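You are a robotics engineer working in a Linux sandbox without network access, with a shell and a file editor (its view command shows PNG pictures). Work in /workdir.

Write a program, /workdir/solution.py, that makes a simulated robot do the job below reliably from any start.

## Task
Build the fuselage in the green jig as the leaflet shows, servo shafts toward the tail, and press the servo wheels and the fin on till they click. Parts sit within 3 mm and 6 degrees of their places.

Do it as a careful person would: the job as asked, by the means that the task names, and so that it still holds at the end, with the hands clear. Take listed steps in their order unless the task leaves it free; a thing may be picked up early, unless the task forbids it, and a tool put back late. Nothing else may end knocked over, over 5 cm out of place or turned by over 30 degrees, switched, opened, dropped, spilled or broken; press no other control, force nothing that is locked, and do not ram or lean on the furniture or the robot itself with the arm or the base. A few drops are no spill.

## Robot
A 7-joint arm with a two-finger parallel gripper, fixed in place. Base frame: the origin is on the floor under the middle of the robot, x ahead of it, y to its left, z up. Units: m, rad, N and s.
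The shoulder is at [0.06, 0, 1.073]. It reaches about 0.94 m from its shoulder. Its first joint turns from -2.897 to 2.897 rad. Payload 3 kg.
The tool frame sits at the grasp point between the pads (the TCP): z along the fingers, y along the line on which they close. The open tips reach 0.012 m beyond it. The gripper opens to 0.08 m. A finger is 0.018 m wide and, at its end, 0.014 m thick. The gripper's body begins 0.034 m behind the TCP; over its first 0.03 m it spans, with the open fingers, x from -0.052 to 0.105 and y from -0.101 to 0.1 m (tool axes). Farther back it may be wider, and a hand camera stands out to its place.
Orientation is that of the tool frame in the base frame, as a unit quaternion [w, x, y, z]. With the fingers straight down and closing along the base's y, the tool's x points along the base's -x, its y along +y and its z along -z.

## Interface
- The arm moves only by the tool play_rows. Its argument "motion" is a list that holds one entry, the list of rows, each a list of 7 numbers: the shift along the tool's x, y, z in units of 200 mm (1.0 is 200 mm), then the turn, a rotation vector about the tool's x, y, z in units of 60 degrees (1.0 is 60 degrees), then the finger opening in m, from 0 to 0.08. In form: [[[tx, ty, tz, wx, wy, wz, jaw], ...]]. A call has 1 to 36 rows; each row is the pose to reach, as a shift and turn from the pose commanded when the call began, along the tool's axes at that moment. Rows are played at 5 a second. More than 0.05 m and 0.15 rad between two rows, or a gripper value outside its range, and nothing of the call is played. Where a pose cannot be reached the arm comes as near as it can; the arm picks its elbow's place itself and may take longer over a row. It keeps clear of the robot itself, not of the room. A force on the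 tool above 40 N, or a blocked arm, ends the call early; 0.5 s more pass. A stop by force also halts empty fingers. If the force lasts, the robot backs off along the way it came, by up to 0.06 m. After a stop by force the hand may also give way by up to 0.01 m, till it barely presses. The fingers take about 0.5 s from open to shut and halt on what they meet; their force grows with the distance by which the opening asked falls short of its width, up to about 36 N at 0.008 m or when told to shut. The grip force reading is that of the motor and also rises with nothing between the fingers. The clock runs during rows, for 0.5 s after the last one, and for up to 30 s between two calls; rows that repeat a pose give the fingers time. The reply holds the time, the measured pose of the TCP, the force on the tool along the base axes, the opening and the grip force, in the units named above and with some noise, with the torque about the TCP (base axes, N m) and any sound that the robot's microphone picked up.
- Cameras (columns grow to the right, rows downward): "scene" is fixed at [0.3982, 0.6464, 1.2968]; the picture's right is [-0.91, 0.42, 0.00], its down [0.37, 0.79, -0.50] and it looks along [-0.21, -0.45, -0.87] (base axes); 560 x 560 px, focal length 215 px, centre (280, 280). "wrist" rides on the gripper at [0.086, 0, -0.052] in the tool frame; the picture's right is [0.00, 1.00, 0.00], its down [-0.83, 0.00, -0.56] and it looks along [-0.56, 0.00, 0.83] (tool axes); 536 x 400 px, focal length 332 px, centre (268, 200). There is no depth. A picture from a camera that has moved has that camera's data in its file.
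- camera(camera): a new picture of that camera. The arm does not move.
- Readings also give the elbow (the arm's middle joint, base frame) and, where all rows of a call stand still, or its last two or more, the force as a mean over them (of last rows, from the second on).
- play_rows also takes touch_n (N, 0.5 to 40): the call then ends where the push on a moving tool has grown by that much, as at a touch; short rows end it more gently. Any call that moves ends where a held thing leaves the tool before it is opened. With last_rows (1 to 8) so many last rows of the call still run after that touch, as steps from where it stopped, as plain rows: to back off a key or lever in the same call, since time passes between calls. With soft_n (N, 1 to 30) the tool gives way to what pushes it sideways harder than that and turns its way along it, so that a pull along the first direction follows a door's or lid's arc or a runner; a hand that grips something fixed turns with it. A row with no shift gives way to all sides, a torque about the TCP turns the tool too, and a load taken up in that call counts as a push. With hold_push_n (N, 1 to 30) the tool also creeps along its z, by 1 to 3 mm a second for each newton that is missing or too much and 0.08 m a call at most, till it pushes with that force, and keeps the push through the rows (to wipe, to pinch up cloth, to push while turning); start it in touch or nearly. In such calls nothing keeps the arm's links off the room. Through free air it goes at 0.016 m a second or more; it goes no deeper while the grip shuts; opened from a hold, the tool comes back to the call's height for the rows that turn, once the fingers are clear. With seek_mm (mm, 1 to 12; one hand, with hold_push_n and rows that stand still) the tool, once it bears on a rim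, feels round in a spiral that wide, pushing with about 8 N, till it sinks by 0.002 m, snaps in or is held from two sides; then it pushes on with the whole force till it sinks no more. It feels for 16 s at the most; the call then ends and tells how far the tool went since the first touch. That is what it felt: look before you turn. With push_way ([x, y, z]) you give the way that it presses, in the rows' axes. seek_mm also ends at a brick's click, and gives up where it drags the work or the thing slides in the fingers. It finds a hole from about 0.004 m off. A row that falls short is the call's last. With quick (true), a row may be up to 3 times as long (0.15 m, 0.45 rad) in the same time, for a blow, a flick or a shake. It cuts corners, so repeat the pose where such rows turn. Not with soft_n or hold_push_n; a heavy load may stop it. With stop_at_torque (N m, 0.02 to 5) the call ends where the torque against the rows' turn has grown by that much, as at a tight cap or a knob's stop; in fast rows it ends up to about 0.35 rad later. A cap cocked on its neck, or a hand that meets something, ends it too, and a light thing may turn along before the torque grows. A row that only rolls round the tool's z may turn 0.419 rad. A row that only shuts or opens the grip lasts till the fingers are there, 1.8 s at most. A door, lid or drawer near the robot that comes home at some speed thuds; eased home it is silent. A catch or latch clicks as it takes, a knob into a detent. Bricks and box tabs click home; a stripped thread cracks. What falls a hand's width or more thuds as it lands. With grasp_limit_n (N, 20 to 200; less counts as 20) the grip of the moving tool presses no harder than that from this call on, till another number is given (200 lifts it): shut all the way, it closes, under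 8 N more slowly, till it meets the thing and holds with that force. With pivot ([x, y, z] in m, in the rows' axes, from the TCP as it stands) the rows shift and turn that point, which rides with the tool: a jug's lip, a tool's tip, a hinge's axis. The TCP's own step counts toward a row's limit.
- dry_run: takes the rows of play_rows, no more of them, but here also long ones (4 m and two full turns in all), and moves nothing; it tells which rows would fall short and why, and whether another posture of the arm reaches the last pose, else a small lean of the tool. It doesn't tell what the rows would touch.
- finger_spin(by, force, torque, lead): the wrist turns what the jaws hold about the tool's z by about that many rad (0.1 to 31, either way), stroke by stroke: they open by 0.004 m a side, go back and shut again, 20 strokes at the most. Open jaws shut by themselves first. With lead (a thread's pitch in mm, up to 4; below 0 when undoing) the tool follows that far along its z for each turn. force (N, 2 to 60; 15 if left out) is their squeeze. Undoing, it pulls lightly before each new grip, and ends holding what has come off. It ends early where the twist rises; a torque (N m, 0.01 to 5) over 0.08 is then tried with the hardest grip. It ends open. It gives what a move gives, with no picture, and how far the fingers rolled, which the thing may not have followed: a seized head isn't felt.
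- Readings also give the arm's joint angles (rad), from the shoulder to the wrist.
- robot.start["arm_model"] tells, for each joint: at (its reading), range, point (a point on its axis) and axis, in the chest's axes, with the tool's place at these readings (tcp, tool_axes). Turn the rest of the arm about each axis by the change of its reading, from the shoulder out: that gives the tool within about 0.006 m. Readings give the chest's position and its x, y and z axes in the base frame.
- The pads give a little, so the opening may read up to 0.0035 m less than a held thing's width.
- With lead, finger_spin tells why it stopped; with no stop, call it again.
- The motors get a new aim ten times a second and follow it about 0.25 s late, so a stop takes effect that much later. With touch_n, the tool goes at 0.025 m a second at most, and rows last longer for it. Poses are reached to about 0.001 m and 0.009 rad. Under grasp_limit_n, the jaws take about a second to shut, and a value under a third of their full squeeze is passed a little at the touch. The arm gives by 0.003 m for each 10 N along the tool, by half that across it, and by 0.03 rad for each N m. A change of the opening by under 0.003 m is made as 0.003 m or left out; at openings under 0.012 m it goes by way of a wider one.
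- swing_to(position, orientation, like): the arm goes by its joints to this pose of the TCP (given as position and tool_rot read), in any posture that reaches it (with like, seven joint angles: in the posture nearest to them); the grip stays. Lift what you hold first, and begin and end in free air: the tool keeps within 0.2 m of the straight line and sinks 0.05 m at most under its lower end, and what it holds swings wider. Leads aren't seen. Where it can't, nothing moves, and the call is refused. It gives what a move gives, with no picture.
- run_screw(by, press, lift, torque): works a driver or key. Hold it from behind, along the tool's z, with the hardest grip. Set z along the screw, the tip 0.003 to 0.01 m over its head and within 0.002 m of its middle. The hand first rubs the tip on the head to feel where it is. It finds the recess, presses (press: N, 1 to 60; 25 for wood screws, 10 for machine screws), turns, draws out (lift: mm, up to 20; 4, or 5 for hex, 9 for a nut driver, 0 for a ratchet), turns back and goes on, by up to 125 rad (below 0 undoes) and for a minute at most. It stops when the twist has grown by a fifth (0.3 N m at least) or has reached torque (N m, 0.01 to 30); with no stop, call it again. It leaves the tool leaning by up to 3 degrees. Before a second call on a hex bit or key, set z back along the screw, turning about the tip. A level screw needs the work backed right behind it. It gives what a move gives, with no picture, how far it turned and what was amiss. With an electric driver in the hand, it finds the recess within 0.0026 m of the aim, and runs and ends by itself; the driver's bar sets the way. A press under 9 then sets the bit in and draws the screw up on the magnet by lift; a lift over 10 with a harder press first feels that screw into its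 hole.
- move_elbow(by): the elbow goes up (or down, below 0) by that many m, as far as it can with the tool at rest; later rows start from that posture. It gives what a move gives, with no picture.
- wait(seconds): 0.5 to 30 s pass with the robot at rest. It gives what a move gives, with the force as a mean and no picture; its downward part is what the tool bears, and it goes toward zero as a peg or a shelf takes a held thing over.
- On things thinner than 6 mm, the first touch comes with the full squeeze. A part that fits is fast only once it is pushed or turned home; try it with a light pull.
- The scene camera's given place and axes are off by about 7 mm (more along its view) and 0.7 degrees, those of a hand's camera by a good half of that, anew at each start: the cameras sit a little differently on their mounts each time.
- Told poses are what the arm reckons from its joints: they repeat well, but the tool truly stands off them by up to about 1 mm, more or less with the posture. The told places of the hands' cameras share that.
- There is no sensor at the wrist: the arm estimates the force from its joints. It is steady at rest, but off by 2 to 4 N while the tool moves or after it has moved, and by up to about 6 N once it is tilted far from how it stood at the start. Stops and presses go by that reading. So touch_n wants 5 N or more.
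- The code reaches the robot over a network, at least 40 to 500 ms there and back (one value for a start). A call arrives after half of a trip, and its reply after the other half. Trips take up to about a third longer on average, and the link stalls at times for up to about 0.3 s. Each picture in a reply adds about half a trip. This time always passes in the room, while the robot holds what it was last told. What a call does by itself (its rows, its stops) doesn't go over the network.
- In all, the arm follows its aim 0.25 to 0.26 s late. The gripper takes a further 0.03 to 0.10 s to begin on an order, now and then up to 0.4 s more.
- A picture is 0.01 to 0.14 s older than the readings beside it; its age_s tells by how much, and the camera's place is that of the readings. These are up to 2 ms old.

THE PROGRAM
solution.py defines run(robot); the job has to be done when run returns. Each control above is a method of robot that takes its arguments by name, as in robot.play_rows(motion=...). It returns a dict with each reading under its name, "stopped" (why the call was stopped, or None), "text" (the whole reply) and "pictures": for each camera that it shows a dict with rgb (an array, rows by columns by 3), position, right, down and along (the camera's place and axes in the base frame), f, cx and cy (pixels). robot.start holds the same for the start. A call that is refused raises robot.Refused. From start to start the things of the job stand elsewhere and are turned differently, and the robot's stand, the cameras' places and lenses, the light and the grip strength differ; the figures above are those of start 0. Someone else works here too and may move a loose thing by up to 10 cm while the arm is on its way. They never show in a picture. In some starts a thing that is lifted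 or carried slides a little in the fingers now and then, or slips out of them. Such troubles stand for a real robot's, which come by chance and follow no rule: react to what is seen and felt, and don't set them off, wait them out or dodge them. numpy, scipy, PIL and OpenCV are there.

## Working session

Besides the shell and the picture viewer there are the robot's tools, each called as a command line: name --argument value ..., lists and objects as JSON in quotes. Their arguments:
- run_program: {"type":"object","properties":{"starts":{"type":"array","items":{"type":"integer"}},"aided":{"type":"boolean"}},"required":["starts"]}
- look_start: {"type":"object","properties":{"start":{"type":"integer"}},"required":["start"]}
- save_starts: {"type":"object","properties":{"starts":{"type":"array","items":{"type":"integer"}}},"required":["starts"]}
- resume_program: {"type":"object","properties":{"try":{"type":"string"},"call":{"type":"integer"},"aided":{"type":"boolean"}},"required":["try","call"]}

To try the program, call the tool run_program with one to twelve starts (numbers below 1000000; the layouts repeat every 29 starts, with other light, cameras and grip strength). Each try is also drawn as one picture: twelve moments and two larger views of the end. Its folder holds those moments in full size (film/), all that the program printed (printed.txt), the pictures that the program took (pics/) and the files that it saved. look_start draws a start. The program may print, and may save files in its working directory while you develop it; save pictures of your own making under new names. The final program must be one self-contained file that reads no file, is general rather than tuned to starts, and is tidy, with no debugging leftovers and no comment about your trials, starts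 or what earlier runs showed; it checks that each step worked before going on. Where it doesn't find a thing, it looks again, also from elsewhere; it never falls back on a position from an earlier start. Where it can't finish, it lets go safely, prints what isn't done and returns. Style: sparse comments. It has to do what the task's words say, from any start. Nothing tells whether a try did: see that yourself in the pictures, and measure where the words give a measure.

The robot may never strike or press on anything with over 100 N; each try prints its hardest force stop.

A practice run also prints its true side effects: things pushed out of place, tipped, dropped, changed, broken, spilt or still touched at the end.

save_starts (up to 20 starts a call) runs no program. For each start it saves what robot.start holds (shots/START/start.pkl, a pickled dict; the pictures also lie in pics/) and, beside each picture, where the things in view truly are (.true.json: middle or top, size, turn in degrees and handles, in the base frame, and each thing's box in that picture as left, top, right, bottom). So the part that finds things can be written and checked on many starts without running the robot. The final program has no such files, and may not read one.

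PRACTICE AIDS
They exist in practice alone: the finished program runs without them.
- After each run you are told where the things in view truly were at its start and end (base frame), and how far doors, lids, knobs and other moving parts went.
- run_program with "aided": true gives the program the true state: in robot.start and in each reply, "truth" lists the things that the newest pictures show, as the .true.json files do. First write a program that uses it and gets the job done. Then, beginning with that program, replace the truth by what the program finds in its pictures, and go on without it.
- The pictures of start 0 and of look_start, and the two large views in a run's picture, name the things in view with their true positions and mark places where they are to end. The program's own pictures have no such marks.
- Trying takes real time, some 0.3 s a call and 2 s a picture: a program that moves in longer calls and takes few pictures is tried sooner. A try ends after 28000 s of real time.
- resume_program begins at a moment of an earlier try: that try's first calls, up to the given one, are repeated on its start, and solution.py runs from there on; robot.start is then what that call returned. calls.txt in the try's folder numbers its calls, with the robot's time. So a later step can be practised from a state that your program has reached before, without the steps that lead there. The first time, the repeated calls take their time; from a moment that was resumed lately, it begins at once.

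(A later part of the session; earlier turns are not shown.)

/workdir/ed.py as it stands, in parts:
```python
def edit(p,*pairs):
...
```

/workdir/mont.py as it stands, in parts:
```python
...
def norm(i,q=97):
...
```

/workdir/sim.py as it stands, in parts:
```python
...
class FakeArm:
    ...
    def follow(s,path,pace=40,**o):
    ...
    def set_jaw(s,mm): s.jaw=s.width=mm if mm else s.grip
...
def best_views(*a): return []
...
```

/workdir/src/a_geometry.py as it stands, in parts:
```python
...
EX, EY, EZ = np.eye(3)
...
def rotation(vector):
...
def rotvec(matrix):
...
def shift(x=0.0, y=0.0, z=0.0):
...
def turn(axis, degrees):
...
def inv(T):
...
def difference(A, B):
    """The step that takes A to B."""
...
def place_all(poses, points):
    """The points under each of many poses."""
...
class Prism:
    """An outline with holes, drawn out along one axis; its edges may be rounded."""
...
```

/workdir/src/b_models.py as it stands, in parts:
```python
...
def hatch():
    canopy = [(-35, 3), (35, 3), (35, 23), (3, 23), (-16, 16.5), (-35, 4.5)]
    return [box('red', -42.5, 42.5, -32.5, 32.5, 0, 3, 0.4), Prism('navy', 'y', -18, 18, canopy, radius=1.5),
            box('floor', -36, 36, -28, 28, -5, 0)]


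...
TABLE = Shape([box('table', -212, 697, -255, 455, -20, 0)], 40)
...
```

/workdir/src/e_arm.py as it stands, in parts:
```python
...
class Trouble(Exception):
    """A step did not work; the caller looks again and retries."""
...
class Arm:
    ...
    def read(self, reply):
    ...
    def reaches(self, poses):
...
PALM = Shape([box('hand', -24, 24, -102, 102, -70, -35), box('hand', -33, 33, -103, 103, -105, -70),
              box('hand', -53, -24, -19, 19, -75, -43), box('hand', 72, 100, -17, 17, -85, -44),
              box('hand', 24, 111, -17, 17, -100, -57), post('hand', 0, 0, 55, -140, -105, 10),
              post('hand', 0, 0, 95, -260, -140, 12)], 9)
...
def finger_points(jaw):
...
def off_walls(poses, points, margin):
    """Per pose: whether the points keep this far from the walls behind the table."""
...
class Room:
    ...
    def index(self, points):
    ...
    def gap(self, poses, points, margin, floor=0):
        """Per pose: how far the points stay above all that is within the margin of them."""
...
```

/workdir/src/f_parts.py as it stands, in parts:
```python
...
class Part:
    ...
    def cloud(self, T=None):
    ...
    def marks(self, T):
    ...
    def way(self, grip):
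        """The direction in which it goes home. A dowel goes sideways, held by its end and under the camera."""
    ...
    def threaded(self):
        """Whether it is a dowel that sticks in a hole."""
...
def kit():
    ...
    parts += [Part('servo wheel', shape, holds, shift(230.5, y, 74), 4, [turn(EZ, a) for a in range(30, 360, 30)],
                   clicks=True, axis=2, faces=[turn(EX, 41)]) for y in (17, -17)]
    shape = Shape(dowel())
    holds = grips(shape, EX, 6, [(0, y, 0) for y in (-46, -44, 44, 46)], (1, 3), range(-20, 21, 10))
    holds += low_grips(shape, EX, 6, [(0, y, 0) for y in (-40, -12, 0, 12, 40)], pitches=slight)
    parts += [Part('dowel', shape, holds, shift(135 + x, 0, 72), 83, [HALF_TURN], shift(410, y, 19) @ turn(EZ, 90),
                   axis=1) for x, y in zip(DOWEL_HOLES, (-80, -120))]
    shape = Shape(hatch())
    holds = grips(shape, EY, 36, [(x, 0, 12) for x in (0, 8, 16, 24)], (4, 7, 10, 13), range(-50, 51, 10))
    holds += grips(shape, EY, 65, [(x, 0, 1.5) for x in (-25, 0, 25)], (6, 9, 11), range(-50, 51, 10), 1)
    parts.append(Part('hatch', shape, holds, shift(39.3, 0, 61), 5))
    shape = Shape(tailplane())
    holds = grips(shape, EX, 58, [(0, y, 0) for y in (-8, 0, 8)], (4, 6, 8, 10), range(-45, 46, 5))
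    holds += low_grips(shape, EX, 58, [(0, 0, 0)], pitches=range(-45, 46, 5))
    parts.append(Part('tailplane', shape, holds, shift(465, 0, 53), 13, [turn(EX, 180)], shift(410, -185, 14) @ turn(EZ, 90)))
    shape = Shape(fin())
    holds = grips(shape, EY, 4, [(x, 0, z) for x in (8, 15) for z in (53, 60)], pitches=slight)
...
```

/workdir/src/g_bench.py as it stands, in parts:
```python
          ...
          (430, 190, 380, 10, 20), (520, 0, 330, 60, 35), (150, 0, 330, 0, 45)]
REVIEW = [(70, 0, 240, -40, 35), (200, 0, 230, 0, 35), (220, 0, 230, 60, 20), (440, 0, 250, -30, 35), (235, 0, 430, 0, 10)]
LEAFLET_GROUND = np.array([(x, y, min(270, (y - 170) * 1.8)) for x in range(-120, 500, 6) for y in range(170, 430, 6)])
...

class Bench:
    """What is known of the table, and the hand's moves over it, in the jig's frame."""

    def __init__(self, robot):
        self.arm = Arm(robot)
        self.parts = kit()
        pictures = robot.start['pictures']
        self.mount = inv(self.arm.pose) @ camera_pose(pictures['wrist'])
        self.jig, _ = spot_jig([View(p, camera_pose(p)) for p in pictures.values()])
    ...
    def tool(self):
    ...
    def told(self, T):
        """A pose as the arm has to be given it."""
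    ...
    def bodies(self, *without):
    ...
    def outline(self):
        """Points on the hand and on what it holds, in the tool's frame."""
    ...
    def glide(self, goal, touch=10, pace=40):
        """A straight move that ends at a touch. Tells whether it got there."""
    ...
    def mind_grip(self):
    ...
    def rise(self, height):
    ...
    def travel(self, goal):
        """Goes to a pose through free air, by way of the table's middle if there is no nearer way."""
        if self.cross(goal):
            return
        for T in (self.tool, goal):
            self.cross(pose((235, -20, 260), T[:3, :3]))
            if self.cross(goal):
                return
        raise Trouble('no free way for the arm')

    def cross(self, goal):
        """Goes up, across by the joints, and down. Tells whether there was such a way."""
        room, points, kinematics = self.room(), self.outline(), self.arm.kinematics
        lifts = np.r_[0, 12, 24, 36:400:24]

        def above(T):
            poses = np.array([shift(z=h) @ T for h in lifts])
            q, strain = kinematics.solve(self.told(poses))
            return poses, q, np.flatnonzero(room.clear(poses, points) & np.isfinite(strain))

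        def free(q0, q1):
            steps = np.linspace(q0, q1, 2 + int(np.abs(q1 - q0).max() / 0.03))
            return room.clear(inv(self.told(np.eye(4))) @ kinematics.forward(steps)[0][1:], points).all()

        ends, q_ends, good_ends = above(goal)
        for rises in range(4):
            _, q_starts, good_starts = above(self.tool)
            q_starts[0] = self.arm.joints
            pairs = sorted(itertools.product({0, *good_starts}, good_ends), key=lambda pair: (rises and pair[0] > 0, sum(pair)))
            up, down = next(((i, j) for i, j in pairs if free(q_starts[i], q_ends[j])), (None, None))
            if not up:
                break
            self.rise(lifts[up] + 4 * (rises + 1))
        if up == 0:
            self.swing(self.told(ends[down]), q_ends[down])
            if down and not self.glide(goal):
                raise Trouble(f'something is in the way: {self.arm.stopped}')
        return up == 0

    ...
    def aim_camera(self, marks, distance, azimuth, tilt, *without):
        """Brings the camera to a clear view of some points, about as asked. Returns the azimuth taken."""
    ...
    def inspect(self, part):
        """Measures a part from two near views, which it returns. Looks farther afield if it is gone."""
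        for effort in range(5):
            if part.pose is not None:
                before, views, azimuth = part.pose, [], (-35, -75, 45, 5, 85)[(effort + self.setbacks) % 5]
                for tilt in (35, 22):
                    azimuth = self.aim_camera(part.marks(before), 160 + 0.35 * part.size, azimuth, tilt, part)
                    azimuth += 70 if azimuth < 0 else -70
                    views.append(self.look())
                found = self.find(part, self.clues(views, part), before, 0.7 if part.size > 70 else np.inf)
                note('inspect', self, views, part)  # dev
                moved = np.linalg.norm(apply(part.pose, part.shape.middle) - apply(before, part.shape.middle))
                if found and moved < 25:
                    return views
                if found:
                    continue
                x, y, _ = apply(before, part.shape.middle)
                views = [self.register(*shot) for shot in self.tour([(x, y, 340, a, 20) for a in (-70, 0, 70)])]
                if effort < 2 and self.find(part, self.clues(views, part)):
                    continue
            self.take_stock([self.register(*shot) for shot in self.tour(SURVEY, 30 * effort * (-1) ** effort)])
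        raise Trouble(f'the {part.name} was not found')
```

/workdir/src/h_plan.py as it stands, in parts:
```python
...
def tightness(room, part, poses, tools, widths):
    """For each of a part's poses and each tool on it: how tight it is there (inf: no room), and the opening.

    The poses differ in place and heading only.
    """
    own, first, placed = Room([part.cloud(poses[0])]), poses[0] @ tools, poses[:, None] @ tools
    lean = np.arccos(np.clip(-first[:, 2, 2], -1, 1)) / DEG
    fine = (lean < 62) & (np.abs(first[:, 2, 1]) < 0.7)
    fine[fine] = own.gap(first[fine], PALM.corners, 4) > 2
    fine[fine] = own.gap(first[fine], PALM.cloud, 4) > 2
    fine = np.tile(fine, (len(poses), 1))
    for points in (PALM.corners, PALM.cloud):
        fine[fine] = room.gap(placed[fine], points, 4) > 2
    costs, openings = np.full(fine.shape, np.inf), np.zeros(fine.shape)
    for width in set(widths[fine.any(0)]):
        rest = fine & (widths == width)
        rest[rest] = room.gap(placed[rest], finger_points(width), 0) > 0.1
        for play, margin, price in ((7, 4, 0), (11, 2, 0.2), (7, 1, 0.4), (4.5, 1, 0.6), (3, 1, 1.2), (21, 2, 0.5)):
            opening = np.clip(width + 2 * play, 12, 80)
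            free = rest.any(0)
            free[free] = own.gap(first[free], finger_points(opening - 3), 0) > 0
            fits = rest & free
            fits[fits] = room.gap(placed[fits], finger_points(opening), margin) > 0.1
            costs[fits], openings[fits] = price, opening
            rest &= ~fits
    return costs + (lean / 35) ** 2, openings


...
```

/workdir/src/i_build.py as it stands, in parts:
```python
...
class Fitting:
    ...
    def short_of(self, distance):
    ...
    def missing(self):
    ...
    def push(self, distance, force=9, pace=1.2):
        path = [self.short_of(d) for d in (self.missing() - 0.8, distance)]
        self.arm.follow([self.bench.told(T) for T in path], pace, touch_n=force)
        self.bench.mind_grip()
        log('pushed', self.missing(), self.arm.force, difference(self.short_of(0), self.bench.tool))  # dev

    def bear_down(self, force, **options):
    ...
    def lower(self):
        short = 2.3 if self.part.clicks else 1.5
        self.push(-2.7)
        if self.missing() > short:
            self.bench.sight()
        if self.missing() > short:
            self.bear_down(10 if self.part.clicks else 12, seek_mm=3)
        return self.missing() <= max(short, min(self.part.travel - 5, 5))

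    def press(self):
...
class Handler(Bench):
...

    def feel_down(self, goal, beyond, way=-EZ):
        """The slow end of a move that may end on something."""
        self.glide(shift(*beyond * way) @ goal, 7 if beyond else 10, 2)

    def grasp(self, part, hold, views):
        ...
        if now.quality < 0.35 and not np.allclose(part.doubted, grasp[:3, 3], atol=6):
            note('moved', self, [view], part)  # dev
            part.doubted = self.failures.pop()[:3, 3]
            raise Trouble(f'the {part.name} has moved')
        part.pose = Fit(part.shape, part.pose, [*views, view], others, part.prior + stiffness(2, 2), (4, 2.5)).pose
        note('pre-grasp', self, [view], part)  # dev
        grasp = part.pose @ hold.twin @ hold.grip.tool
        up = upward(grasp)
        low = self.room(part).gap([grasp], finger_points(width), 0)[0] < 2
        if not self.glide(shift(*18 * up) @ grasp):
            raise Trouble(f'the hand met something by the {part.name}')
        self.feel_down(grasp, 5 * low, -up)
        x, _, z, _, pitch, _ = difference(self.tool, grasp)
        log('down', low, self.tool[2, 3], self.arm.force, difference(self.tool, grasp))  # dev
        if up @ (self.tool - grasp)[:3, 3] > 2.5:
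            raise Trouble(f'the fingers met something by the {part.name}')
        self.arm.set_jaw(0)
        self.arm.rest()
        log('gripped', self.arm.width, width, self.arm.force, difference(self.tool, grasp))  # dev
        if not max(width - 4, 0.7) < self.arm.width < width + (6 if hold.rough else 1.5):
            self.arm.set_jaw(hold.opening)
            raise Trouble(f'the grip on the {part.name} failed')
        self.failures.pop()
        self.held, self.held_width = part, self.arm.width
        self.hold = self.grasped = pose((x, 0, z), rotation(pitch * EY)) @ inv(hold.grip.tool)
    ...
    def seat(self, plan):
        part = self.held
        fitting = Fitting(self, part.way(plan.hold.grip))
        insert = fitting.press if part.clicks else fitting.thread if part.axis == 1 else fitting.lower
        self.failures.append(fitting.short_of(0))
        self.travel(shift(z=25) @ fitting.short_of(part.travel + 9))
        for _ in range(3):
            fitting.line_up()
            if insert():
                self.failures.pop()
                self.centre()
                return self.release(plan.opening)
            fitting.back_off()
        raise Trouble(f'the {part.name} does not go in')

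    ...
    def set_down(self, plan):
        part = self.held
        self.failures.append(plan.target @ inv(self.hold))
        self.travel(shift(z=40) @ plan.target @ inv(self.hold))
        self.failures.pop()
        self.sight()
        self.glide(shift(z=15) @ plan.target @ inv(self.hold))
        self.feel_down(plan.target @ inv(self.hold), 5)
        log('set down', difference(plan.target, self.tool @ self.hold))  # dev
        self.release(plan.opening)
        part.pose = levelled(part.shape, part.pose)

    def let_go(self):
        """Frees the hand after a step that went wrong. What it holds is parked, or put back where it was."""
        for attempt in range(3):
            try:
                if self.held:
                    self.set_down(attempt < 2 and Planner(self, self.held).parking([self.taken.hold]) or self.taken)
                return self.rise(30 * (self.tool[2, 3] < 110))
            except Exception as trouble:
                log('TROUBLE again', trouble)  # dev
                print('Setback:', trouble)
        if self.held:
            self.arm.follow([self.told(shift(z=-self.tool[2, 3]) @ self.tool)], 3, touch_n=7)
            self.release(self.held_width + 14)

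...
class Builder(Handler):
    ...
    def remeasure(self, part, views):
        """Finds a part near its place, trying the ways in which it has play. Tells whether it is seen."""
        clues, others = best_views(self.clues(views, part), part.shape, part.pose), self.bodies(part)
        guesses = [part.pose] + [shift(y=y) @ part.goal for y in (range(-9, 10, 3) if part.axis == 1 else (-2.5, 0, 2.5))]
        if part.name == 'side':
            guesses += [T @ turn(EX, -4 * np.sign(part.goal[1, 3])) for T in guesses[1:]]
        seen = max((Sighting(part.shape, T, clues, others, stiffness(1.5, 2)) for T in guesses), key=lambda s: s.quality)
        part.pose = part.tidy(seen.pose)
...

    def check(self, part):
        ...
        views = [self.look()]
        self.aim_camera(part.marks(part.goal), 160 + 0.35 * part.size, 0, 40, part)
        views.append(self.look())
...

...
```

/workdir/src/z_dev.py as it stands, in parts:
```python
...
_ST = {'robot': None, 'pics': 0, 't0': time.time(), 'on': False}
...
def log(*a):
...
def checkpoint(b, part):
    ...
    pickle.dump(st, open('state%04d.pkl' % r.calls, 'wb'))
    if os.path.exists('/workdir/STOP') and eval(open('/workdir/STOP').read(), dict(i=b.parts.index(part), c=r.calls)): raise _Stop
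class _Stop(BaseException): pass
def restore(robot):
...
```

```bash
cd /workdir
cp -r src src_020; cat > tmp/e1.py <<'EOF'
import sys; sys.path.insert(0,'/workdir')
from ed import *
edit('b_models.py',('''    canopy = [(-35, 3), (35, 3), (35, 23), (3, 23), (-16, 16.5), (-35, 4.5)]''','''    canopy = [(-32, 3), (35.3, 3), (35.3, 22.7), (4, 22.7), (-16.5, 16.5), (-32, 5.3)]'''),
 ("Prism('navy', 'y', -18, 18, canopy, radius=1.5)","Prism('navy', 'y', -17.4, 17.4, canopy, radius=3)"))
edit('g_bench.py',('''        if self.cross(goal):
            return
        for T in (self.tool, goal):''','''        if self.held and self.skim(goal) or self.cross(goal):
            return
        for T in (self.tool, goal):'''),
('''    def cross(self, goal):''','''    def skim(self, goal):
        """Carries the held part low, so that it has not far to fall. Tells whether there was such a way."""
        room, solve, load = self.room(), self.arm.kinematics.solve, self.held.cloud(self.hold)[::5]
        points, change = self.outline(), solve(self.told(goal)[None])[0][0] - self.arm.joints
        ways = []
        for path in paths(self.tool, goal, change[0] - change[6]):
            steps = np.linalg.norm(np.diff(place_all(path, load[::40]), axis=0), axis=2).max(1)
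            spans = np.abs(np.subtract.outer(*[np.r_[0, steps.cumsum()]] * 2))
            need = np.maximum(22 - room.gap(path, load, 12), 14 - room.gap(path, PALM.cloud[::2], 15))
            need = np.maximum(need, 14 - room.gap(path, finger_points(self.arm.width)[::6], 12))
            ends = path[[0, -1], 2, 3]
            path[:, 2, 3] = (path[:, 2, 3] + need - np.maximum(spans - 8, 0)).max(1)
            path[:, 2, 3] = np.maximum(path[:, 2, 3], (ends - spans[:, [0, -1]]).max(1))
            middles = place_all(path, load.mean(0)[None])[:, 0]
            brink = np.maximum(90 - np.minimum(middles[:, :2] - TABLE.low[:2], TABLE.high[:2] - middles[:, :2]).min(1), 0)
            if off_walls(path, points, 8).all():
                ways.append((steps @ (40 + middles[1:, 2] + 2 * brink[1:]), path))
        for _, path in sorted(ways, key=lambda way: way[0])[:12]:
            q, strain = solve(self.told(path))
            path = self.told(np.array([*path, goal]))
            if np.isfinite(strain).all() and np.abs(np.diff(q, axis=0)).max() < 0.5 and self.arm.reaches(path):
                path = dev_drop(self, path)  # dev
                done = self.arm.follow(path, touch_n=15)
                self.mind_grip()
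                if not done:
                    raise Trouble(f'the {self.held.name} met something on its way')
                return True
        log('no low way')  # dev
        return False

    def cross(self, goal):'''),
('''class Bench:''','''def paths(start, goal, yaw, count=40):
    """Ways from one pose to another, straight and bowed, that turn about the vertical by roughly the yaw."""
    spin = math.atan2(goal[1, 1], goal[0, 1]) - math.atan2(start[1, 1], start[0, 1])
    spin += 2 * math.pi * round((yaw - spin) / (2 * math.pi))
    tilt = rotvec(start[:3, :3].T @ rotation(-spin * EZ) @ goal[:3, :3])
    s = np.linspace(0, 1, count)[:, None]
    bows = [np.zeros(3), *(size * turn(EZ, a)[:3, 0] for size in (60, 140) for a in range(0, 360, 60))]
    for bow, (first, last) in itertools.product(bows, ((0, 1), (0, 0.55), (0.45, 1))):
        share = np.clip((s - first) / (last - first), 0, 1)
        path = np.tile(np.eye(4), (count, 1, 1))
        path[:, :3, :3] = (Rotation.from_rotvec(share * spin * EZ).as_matrix() @ start[:3, :3]
                           @ Rotation.from_rotvec(share * tilt).as_matrix())
        path[:, :3, 3] = start[:3, 3] + s * (goal - start)[:3, 3] + np.sin(math.pi * s) * bow
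        yield path


class Bench:'''))
edit('h_plan.py',('''    for width in set(widths[fine.any(0)]):
        rest = fine & (widths == width)
        rest[rest] = room.gap(placed[rest], finger_points(width), 0) > 0.1
''','''    below = np.zeros(fine.shape)
    for width in set(widths[fine.any(0)]):
        rest = fine & (widths == width)
        below[rest] = room.gap(placed[rest], finger_points(width), 0)
        rest &= below > 0.1
'''),('''    return costs + (lean / 35) ** 2, openings''','''    return costs + (lean / 35) ** 2 + 0.4 * (below < 2), openings'''))
edit('f_parts.py',("for x in (0, 8, 16, 24)], (4, 7, 10, 13), range(-50, 51, 10))","for x in (0, 8, 16, 24)], (6, 8, 10, 13), range(-50, 51, 10))"))
edit('i_build.py',('''        self.arm.follow([self.bench.told(T) for T in path], pace, touch_n=force)
        self.bench.mind_grip()
''','''        if self.arm.follow([self.bench.told(T) for T in path], pace, touch_n=force) and self.missing() > distance + 0.8:
            self.bench.glide(shift(*self.way * (distance - self.missing())) @ self.bench.tool, 20)
        self.bench.mind_grip()
'''),
('''            self.bear_down(10 if self.part.clicks else 12, seek_mm=3)
''','''            self.bear_down(10 if self.part.clicks else 12, seek_mm=3)
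            self.bear_down(3)
'''),
('''    def feel_down(self, goal, beyond, way=-EZ):
        """The slow end of a move that may end on something."""
        self.glide(shift(*beyond * way) @ goal, 7 if beyond else 10, 2)
''','''    def feel_down(self, goal, beyond, way=-EZ):
        """The slow end of a move that may end on something. Tells whether it did."""
        return not self.glide(shift(*beyond * way) @ goal, 7 if beyond else 10, 2)
'''),
('''        low = self.room(part).gap([grasp], finger_points(width), 0)[0] < 2
''','''        room = self.room(part)
        low = max(room.gap([grasp], finger_points(jaw), 0)[0] for jaw in (width, hold.opening)) < 2
'''),
('''        self.feel_down(grasp, 5 * low, -up)
        x, _, z, _, pitch, _ = difference(self.tool, grasp)
        log('down', low, self.tool[2, 3], self.arm.force, difference(self.tool, grasp))  # dev
        if up @ (self.tool - grasp)[:3, 3] > 2.5:
            raise Trouble(f'the fingers met something by the {part.name}')
''','''        touched = self.feel_down(grasp, 5 * low, -up)
        high = up @ (self.tool - grasp)[:3, 3]
        log('down', low, touched, self.tool[2, 3], self.arm.force, difference(self.tool, grasp))  # dev
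        if high > 2.5:
            raise Trouble(f'the fingers met something by the {part.name}')
        if touched or low:
            self.glide(shift(*max(0.9, -high - 1.2) * up) @ self.tool, 20)
        x, _, z, _, pitch, _ = difference(self.tool, grasp)
'''),
('''        self.travel(shift(z=25) @ fitting.short_of(part.travel + 9))''','''        self.travel(shift(z=13) @ fitting.short_of(part.travel + 9))'''),
('''        self.travel(shift(z=40) @ plan.target @ inv(self.hold))''','''        self.travel(shift(z=25) @ plan.target @ inv(self.hold))'''),
('''                return self.rise(30 * (self.tool[2, 3] < 110))''','''                if self.arm.width < 1:
                    self.arm.set_jaw(12)
                return self.rise(30 * (self.tool[2, 3] < 110))'''),
('''        clues, others = best_views(self.clues(views, part), part.shape, part.pose), self.bodies(part)
''','''        if part.axis == 1:
            views = [view for view in views if np.abs(view.camera[:2, 3] - part.goal[:2, 3]).max() < 70] or views
        clues, others = best_views(self.clues(views, part), part.shape, part.pose), self.bodies(part)
'''),
('''        self.aim_camera(part.marks(part.goal), 160 + 0.35 * part.size, 0, 40, part)''','''        self.aim_camera(part.marks(part.goal), 160 + 0.35 * part.size, 0, 0 if part.axis == 1 else 40, part)'''))
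edit('g_bench.py',("REVIEW = [(70, 0, 240, -40, 35), (200, 0, 230, 0, 35),","REVIEW = [(70, 0, 240, -40, 35), (135, 0, 250, 0, 0), (200, 0, 230, 0, 35),"),
("""                for tilt in (35, 22):""","""                for tilt in (35, 0 if part.threaded() else 22):"""))
edit('z_dev.py',('class _Stop(','''_RNG = np.random.default_rng(os.getpid())
def dev_drop(b, path):
    if not os.path.exists('/workdir/DROP') or not _ST['on']: return path
    i = b.parts.index(b.held); n = _ST.setdefault('drops', {}).get(i, 0)
    if _RNG.random() >= eval(open('/workdir/DROP').read(), dict(i=i, n=n)): return path
    _ST['drops'][i] = n + 1
    k = int(_RNG.random() ** 1.5 * (len(path) - 1)) + 1
    b.arm.follow(path[:k], touch_n=15); b.mind_grip()
    log('DROP', b.held.name, b.tool @ b.hold, 'from', b.held.cloud(b.tool @ b.hold)[:, 2].min())
    b.arm.set_jaw(b.arm.width + 5); b.arm.rest(); b.arm.set_jaw(0); b.mind_grip()
    return path[k:]
class _Stop('''))
EOF
python3 tmp/e1.py && cat sim.py | head -90
```

```text
"""sim.py layouts... : offline run of the planner with a perfect arm and perfect sight"""
__name0__=__name__; __name__='x'
exec(open('/workdir/tmp/t9.py').read())
class Ref(Exception): pass
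class FakeArm:
    def __init__(s,b):
        s.kinematics=b.arm.kinematics; s.pose=b.arm.pose; s.width=s.jaw=80; s.snaps=0; s.stopped=None; s.force=np.zeros(3); s.b=b
        s.joints=s.kinematics.solve([s.pose])[0][0]; s.robot=type('R',(),{'Refused':Ref})
    def follow(s,path,pace=40,**o):
        s.pose=path[-1]; q,st=s.kinematics.solve([s.pose]); s.joints=q[0]
        if not np.isfinite(st[0]): OUT.append('   ! unreachable '+ypr(s.b.tool)+' q4 %.2f'%q[0,3])
        return True
    def play(s,poses,**o):
        if o.get('hold_push_n',0)>=20: s.snaps+=1
    def set_jaw(s,mm): s.jaw=s.width=mm if mm else s.grip
    def rest(s,*a): pass
    def swing(s,g,q): s.pose=g; s.joints=q
class Seen:
    def __init__(s,shape,T,*a,**k): s.pose=T; s.edges=s.colours=s.quality=s.score=1; s.found=True
Sighting=Fit=Seen
def in_hand(shape,tool,grasped,*a): return tool@grasped,False
def best_views(*a): return []
OUT=[]
def log(*a):
    if a[0] in('aside','TROUBLE','TROUBLE again','tour') or a[0]=='plan' and (VERB or a[-1]>6): OUT.append('   '+' '.join(map(_fmt,a)))
def checkpoint(*a): pass
def print_(*a): pass
Fitting.push=lambda s,d,**k: s.arm.follow([s.bench.told(s.short_of(max(d,0)))])
class Sim(Builder):
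    def look(s): return None
    def shoot(s): return None,None
    def register(s,*a): return None
    def clues(s,*a): return []
    def find(s,part,*a,**k): part.prior=np.eye(6); return True
    def feel_down(s,goal,*a): s.glide(goal)
    def grasp(s,part,hold,views): s.arm.grip=hold.grip.width; super().grasp(part,hold,views)
    def set_down(s,plan):
        part=s.held; super().set_down(plan)
        if part.home is not None and np.allclose(plan.target,part.home): part.pose=part.home
        else: part.pose=shift(z=-part.cloud()[:,2].min())@part.pose
def make(f):
    b=offline(f); b.__class__=Sim; b.drift=np.eye(4); b.arm=FakeArm(b); return b
VERB=False
if __name0__=='__main__':
    import builtins,io,contextlib
    for n in sys.argv[1:]:
        if n=='-v': VERB=True; continue
        t=time.time(); b=make(n if '/' in n else f'lay/{n}.pkl'); OUT.clear()
        with contextlib.redirect_stdout(io.StringIO()):
            for p in b.parts:
                if not b.place(p): OUT.append('   FAILED '+p.name+' '+ypr(p.pose)); p.pose,p.placed=p.goal,True
        print(n,'%.0fs'%(time.time()-t)); print('\n'.join(dict.fromkeys(OUT)),flush=True)
```

```bash
cd /workdir && ls && wc -l src/*
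```

```text
__pycache__
ba.py
build.py
dev.py
ed.py
fin.py
hist.py
lay
lg.sh
lib0.py
meas.py
mont.py
pfit.py
pics
runs
shots
show.py
sim.py
sm.py
solution.py
src
src_015
src_020
start0
tmp
top.py
tr.py
   240 src/a_geometry.py
   119 src/b_models.py
   154 src/c_edges.py
   323 src/c_search.py
   100 src/d_jig.py
   203 src/e_arm.py
   177 src/f_parts.py
   304 src/g_bench.py
   221 src/h_plan.py
   457 src/i_build.py
    71 src/z_dev.py
  2369 total
```

```bash
cd /workdir && cat src/a_geometry.py src/b_models.py
```

```text
"""Builds the model fuselage in its jig.

Lengths are in mm. Poses are 4x4 matrices, mostly in the jig's frame: x from the
nose slot to the tail, y toward the rack of formers, z up from the table.
"""
import collections
import itertools
import math

import cv2
import numpy as np
from scipy.optimize import least_squares
from scipy.spatial import cKDTree
from scipy.spatial.transform import Rotation

EX, EY, EZ = np.eye(3)
DEG = math.pi / 180


# ---------------------------------------------------------------- poses

def unit(v):
    v = np.asarray(v, float)
    return v / np.maximum(np.linalg.norm(v, axis=-1, keepdims=True), 1e-12)


def rotation(vector):
    return cv2.Rodrigues(np.asarray(vector, float))[0]


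def rotvec(matrix):
    return Rotation.from_matrix(matrix[:3, :3]).as_rotvec()


def pose(position=(0, 0, 0), axes=np.eye(3)):
    T = np.eye(4)
    T[:3, :3] = axes
    T[:3, 3] = position
    return T


def shift(x=0.0, y=0.0, z=0.0):
    return pose((x, y, z))


def turn(axis, degrees):
    return pose(axes=rotation(np.asarray(axis) * degrees * DEG))


def inv(T):
    return pose(-T[:3, :3].T @ T[:3, 3], T[:3, :3].T)


def apply(T, points):
    return np.asarray(points, float) @ T[:3, :3].T + T[:3, 3]


def nudged(T, step):
    """T moved by a shift and a rotation vector along its own axes."""
    return T @ pose(step[:3], rotation(step[3:]))


def difference(A, B):
    """The step that takes A to B."""
    D = inv(A) @ B
    return np.r_[D[:3, 3], rotvec(D)]


def apart(A, B):
    d = difference(A, B)
    return np.linalg.norm(d[:3]), np.linalg.norm(d[3:]) / DEG


def heading(T):
    return math.atan2(T[1, 0], T[0, 0]) / DEG


def stiffness(mm, degrees):
    """Information matrix of a pose that is known this well."""
    sigma = np.r_[np.broadcast_to(mm, 3), np.broadcast_to(degrees, 3) * DEG]
    return np.diag(1 / sigma ** 2)


def adjoint(T):
    """Turns a step along the axes of T into the same step in the frame that T is given in."""
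    R = T[:3, :3]
    return np.block([[R, np.cross(T[:3, 3], R.T).T], [np.zeros((3, 3)), R]])


def place_all(poses, points):
    """The points under each of many poses."""
    poses = np.asarray(poses)
    return points @ poses[:, :3, :3].transpose(0, 2, 1) + poses[:, None, :3, 3]


# ---------------------------------------------------------------- solids

PRISM_AXES = {'x': np.array([EY, EZ, EX]).T, 'y': np.array([EX, EZ, EY]).T, 'z': np.eye(3)}


def rect(u0, u1, v0, v1):
    return [(u0, v0), (u1, v0), (u1, v1), (u0, v1)]


def octagon(u0, u1, v0, v1, cut):
    return [(u0 + cut, v0), (u1 - cut, v0), (u1, v0 + cut), (u1, v1 - cut),
            (u1 - cut, v1), (u0 + cut, v1), (u0, v1 - cut), (u0, v0 + cut)]


def circle(u, v, radius, n=20):
    a = np.arange(n) * 2 * math.pi / n
    return np.c_[u + radius * np.cos(a), v + radius * np.sin(a)]


def mirrored(half):
    return list(half) + [(-u, v) for u, v in reversed(half)]


class Prism:
    """An outline with holes, drawn out along one axis; its edges may be rounded."""

    def __init__(self, paint, axis, lo, hi, outline, holes=(), radius=0.0, faint_foot=False):
        self.paint, self.lo, self.hi, self.radius, self.faint_foot = paint, lo, hi, radius, faint_foot
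        self.side_paint = 'burnt' if paint in ('wood', 'ply') else paint
        self.axes = PRISM_AXES[axis]
        rings = []
        for k, ring in enumerate([outline, *holes]):
            ring = np.array(ring, float)
            after = np.roll(ring, -1, 0)
            area = (ring[:, 0] * after[:, 1] - ring[:, 1] * after[:, 0]).sum()
            rings.append(ring if (area > 0) == (k == 0) else ring[::-1])
        self.rings, self.a = rings, np.vstack(rings)
        self.b = np.vstack([np.roll(r, -1, 0) for r in rings])
        self.normal = unit(self.b - self.a) @ np.array([[0, -1], [1, 0]])
        before = np.vstack([np.roll(r, 1, 0) for r in rings])
        self.normal_before = unit(self.a - before) @ np.array([[0, -1], [1, 0]])
        self.low = np.r_[self.a.min(0), lo]
        self.high = np.r_[self.a.max(0), hi]
        self.corners = np.array(list(itertools.product(*zip(self.low, self.high)))) @ self.axes.T

    def lift(self, uv, w):
        return np.c_[uv, np.broadcast_to(w, len(uv))] @ self.axes.T

    def edges(self):
        """Per edge: both ends and the normals of the two faces that meet there."""
        a0, a1 = self.lift(self.a, self.lo), self.lift(self.a, self.hi)
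        b0, b1 = self.lift(self.b, self.lo), self.lift(self.b, self.hi)
        side, cap = self.lift(self.normal, 0), self.lift(0 * self.a, 1)
        return np.stack([np.vstack([a0, a1, a0]), np.vstack([b0, b1, a1]), np.vstack([side] * 3),
                         np.vstack([-cap, cap, self.lift(self.normal_before, 0)])], 1)

    def covers(self, uv):
        a, b = self.a[None], self.b[None]
        u, v = uv[:, None, 0], uv[:, None, 1]
        spans = (a[..., 1] > v) != (b[..., 1] > v)
        slope = (b[..., 0] - a[..., 0]) / (b[..., 1] - a[..., 1] + 1e-12)
        return (spans & (u < a[..., 0] + (v - a[..., 1]) * slope)).sum(1) % 2 == 1

    def contains(self, points):
        p = points @ self.axes
        inside = ((p > self.low) & (p < self.high)).all(1)
        inside[inside] = self.covers(p[inside, :2])
        return inside

    def surface(self, gap):
        """Points and normals all over the faces."""
        def spaced(lo, hi):
            n = max(1, round((hi - lo) / gap))
            return lo + (np.arange(n) + 0.5) / n * (hi - lo)

        grid = np.array(list(itertools.product(*map(spaced, self.low[:2], self.high[:2]))))
        grid = grid[self.covers(grid)]
        points = [self.lift(grid, self.lo), self.lift(grid, self.hi)]
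        normals = [self.lift(0 * grid, -1), self.lift(0 * grid, 1)]
        for a, b, n in zip(self.a, self.b, self.normal):
            length = np.linalg.norm(b - a)
            s, w = (m.ravel() for m in np.meshgrid(spaced(0, length), spaced(self.lo, self.hi)))
            points.append(self.lift(a + s[:, None] * (b - a) / length, w))
            normals.append(self.lift(np.tile(n, (len(s), 1)), 0))
        return np.vstack(points), np.vstack(normals)

    def hides(self, points, eye, slack):
        """Which points lie more than slack behind the solid, seen from the eye."""
        p, e = points @ self.axes, eye @ self.axes
        ray = e - p
        first = (slack + self.radius) / np.linalg.norm(ray, axis=1)
        hidden = np.zeros(len(p), bool)
        if not self.lo <= e[2] <= self.hi:
            t = (np.clip(e[2], self.lo, self.hi) - p[:, 2]) / (ray[:, 2] + 1e-12)
            hidden = (t > first) & (t < 1)
            hidden[hidden] = self.covers(p[hidden, :2] + t[hidden, None] * ray[hidden, :2])
        front = ((e[:2] - self.a) * self.normal).sum(1) > 0
        a, n, along = self.a[front], self.normal[front], (self.b - self.a)[front]
        t = ((a * n).sum(1) - p[:, :2] @ n.T) / (ray[:, :2] @ n.T + 1e-12)
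        w = p[:, 2:] + t * ray[:, 2:]
        s = (p[:, :2] @ along.T + t * (ray[:, :2] @ along.T) - (a * along).sum(1)) / (along ** 2).sum(1)
        crossing = (t > first[:, None]) & (t < 1) & (w > self.lo) & (w < self.hi) & (s >= 0) & (s <= 1)
        return hidden | crossing.any(1)


def box(paint, x0, x1, y0, y1, z0, z1, radius=0.0):
    return Prism(paint, 'z', z0, z1, rect(x0, x1, y0, y1), radius=radius)


def post(paint, x, y, radius, z0, z1, n=20):
    return Prism(paint, 'z', z0, z1, circle(x, y, radius, n))


class Shape:
    """A rigid set of prisms, with sample points on its edges and faces."""

    def __init__(self, prisms, gap=2.0):
        self.prisms = prisms
        owner = np.concatenate([[k] * 3 * len(p.a) for k, p in enumerate(prisms)])
        edges = np.vstack([p.edges() for p in prisms])
        length = np.linalg.norm(edges[:, 1] - edges[:, 0], axis=1)
        count = np.maximum(1, np.round(length / gap)).astype(int)
        self.edge = np.repeat(np.arange(len(edges)), count)
        self.part_way = np.concatenate([(np.arange(n) + 0.5) / n for n in count])
        a, b, self.n1, self.n2 = edges[self.edge].transpose(1, 0, 2)
        self.points = a + self.part_way[:, None] * (b - a)
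        self.tangent = unit(b - a)
        self.length = length[self.edge]
        faint = np.concatenate([np.repeat([p.faint_foot, False, False], len(p.a)) for p in prisms])
        self.share = (length / count / gap * np.where(faint, 0.15, 1))[self.edge]
        self.radius = np.array([p.radius for p in prisms])[owner[self.edge]]
        self.paint = np.array([p.paint for p in prisms])[owner[self.edge]]
        self.bend = (self.n1 * self.n2).sum(1)
        self.corners = edges[:, 0]
        self.low, self.high = self.corners.min(0), self.corners.max(0)
        self.middle = (self.low + self.high) / 2
        faces = [p.surface(gap * 1.25) for p in prisms]
        skin, normal = (np.vstack(column) for column in zip(*faces))
        paint = np.concatenate([np.where(f[1] @ p.axes[:, 2], p.paint, p.side_paint) for p, f in zip(prisms, faces)])
        bare = ~self.contains(skin + 0.1 * normal)
        self.skin, self.skin_normal, self.skin_paint = skin[bare], normal[bare], paint[bare]
        self.cloud = np.vstack([self.skin, self.points[self.bend < 0.9]])

    def contains(self, points):
        return np.any([p.contains(points) for p in self.prisms], 0)


# ---------------------------------------------------------------- the kit

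SLOTS = (0, 90, 180, 270)
DOWEL_HOLES = (-28, 28)


def jig():
    slots = [rect(x - 2.9, x + 2.9, -20, 20) for x in SLOTS]
    return [Prism('green', 'z', 0, 16, rect(-30, 500, -52, 52), slots),
            *[box('floor', x + 4, x + 86, -28.5, 28.5, 16, 19) for x in SLOTS[:3]],
            Prism('black', 'z', 19, 28, rect(7, 83, -18, 18), [rect(13.2, 76.8, -11.8, 11.8)]),
            Prism('black', 'z', 19, 28, rect(115, 155, -15, 15), [rect(121.2, 148.8, -8.8, 8.8)]),
            Prism('green', 'x', 402, 418, mirrored([(20, 16), (20, 47), (7.4, 47), (5.4, 44), (5.4, 38)])),
            box('green', 453, 477, -12, 12, 16, 38, 0.8)]


def racks():
    def block(*size):
        return box('rack', *size, 0.8)

    def cradle(x0, x1, y, wide, gap, top, floor):
        outline = mirrored([(wide, 4), (wide, top), (gap, top), (gap, floor)])
        return Prism('rack', 'x', x0, x1, np.add(outline, (y, 0)))

    solids = [block(-65, 370, 87, 123, 0, 4), block(380, 440, -135, -65, 0, 4), block(535, 665, -185, 150, 0, 4)]
    for x in (-15, 97, 209, 321):
        solids += [block(x - 38, x + 38, 95, 103.1, 4, 14), block(x - 38, x + 38, 106.9, 115, 4, 14)]
    for x in (35, 205):
        solids += [block(x - 8, x + 8, -215, -78, 0, 4), cradle(x - 8, x + 8, -98, 14, 6, 26, 20)]
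        solids += [cradle(x - 8, x + 8, y, 13, 2, 20, 6) for y in (-198, -153)]
    solids += [cradle(x, x + 8, y, 11, 3.4, 20, 16) for x in (380, 432) for y in (-120, -80)]
    solids += [block(x - 4, x + 4, -220, -150, 0, 12) for x in (365, 455)]
    solids += [block(x - 3, x + 3, -10, 50, 4, 14) for x in (582, 618)]
    for x in (570, 632):
        solids += [Prism('rack', 'z', 4, 12, rect(x - 17, x + 17, -173.5, -150.5),
                         [rect(x - 12.2, x + 12.2, -168.7, -155.3)]),
                   post('rack', x, -112, 6, 4, 12, 16), post('rack', x, -112, 1.6, 12, 16, 8)]
    return solids


def former(height, paint='wood', cut=(), holes=()):
    half = [(18, 0), (18, 12), (39, 12), (39, 37), (34.5, 37), (32.8, 33), (32.8, 24), (29.2, 24),
            (29.2, height - 5), (26.7, height), *cut]
    return [Prism(paint, 'x', -1.5, 1.5, mirrored(half), holes)]


def formers():
    return [former(55, 'ply', holes=[circle(0, 40, 7)]), former(75, holes=[octagon(-19, 19, 29, 64, 5)]),
            former(75, cut=[(20, 75), (20, 51), (16, 47), (7.5, 47), (5.3, 43), (5.3, 34)]),
            former(49, cut=[(7.5, 49), (5.3, 45), (5.3, 34)])]


def battery():
    return [box('yellow', -31, 31, -11, 11, -16, 16, 2.5)]


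def receiver():
    return [box('grey', -13, 13, -8, 8, -21, 21, 1.8)]


def side():
    bottom = [(x + u, v) for x in (-135, -45, 45, 135)
              for u, v in ((-3.3, 0), (-1.8, 4), (-1.8, 12), (1.8, 12), (1.8, 4), (3.3, 0))]
    top = [(146, 0), (146, 36), (130, 50), (102.3, 50), (100.3, 47), (100.3, 43), (79.7, 43), (79.7, 47),
           (77.7, 50), (62, 50), (50, 66), (-41, 66), (-51, 45), (-146, 45), (-146, 0)]
    holes = [octagon(-28, 28, 14, 40, 8), octagon(62, 118, 12, 32, 7), *[circle(x, 56, 3.5, 10) for x in DOWEL_HOLES]]
    return [Prism('wood', 'y', -1.5, 1.5, bottom + top, holes)]


def boom():
    return [box('black', -163, 163, -5, 5, -5, 5, 0.5), box('floor', 109, 161, -12, 12, 5, 8),
            *[box('ply', x, x + 5, -9.5, 9.5, -8, 9) for x in (-67, -58)],
            *[post('white', x, 0, 2.5, 8, 20.5, 14) for x in (120, 150)]]


def servo_plate():
    outline = mirrored([(10, -36.5), (10, -28.7), (26, -28.7), (26, 28.7), (10, 28.7), (10, 36.5)])
    return [Prism('ply', 'z', -1.5, 1.5, outline, [rect(-11.9, 11.9, y - 6.4, y + 6.4) for y in (-17, 17)])]


def servo():
    return [box('blue', -11.4, 11.4, -5.9, 5.9, -16, 8, 0.7), box('blue', -16, -11.4, -5.9, 5.9, 0, 2, 0.3),
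            box('blue', 11.4, 16, -5.9, 5.9, 0, 2, 0.3), post('blue', 5.5, 0, 5.6, 8, 12, 16),
            post('white', 5.5, 0, 2.2, 12, 15.4, 14)]


def wheel():
    return [Prism('white', 'z', 5.5, 9, circle(0, 0, 10.55, 28), faint_foot=True), post('white', 0, 0, 4.2, 0, 5.5, 14)]


def dowel():
    tips = [Prism('dowel', 'y', *sorted((sign * a, sign * b)), circle(0, 0, radius, 8), radius=0.3)
            for sign in (-1, 1) for a, b, radius in ((45.5, 48, 2.6), (48, 50, 1.9))]
    return [Prism('dowel', 'y', -45.5, 45.5, circle(0, 0, 3, 14)), *tips]


def hatch():
    canopy = [(-32, 3), (35.3, 3), (35.3, 22.7), (4, 22.7), (-16.5, 16.5), (-32, 5.3)]
    return [box('red', -42.5, 42.5, -32.5, 32.5, 0, 3, 0.4), Prism('navy', 'y', -17.4, 17.4, canopy, radius=3),
            box('floor', -36, 36, -28, 28, -5, 0)]


def tailplane():
    half = [(-29, 12), (-8, 86), (20, 86), (29, 80)]
    outline = half + [(x, -y) for x, y in reversed(half)]
    return [Prism('red', 'z', -2, 2, outline, [circle(x, 0, 2.9, 14) for x in (-15, 15)])]


def fin():
    return [Prism('white', 'z', 0, 11, octagon(-24, 24, -7, 7, 3)),
            Prism('red', 'y', -2, 2, [(-23.2, 11), (29.5, 11), (31.5, 76.5), (25.8, 82), (8.2, 82)])]


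FIXTURES = Shape(jig() + racks(), 2.5)
TABLE = Shape([box('table', -212, 697, -255, 455, -20, 0)], 40)
LEAFLET = Shape([box('paper', -210, 210, 0, 3, 3, 300)], 6)
LEAFLET_LEAN = turn(EX, -29)
```

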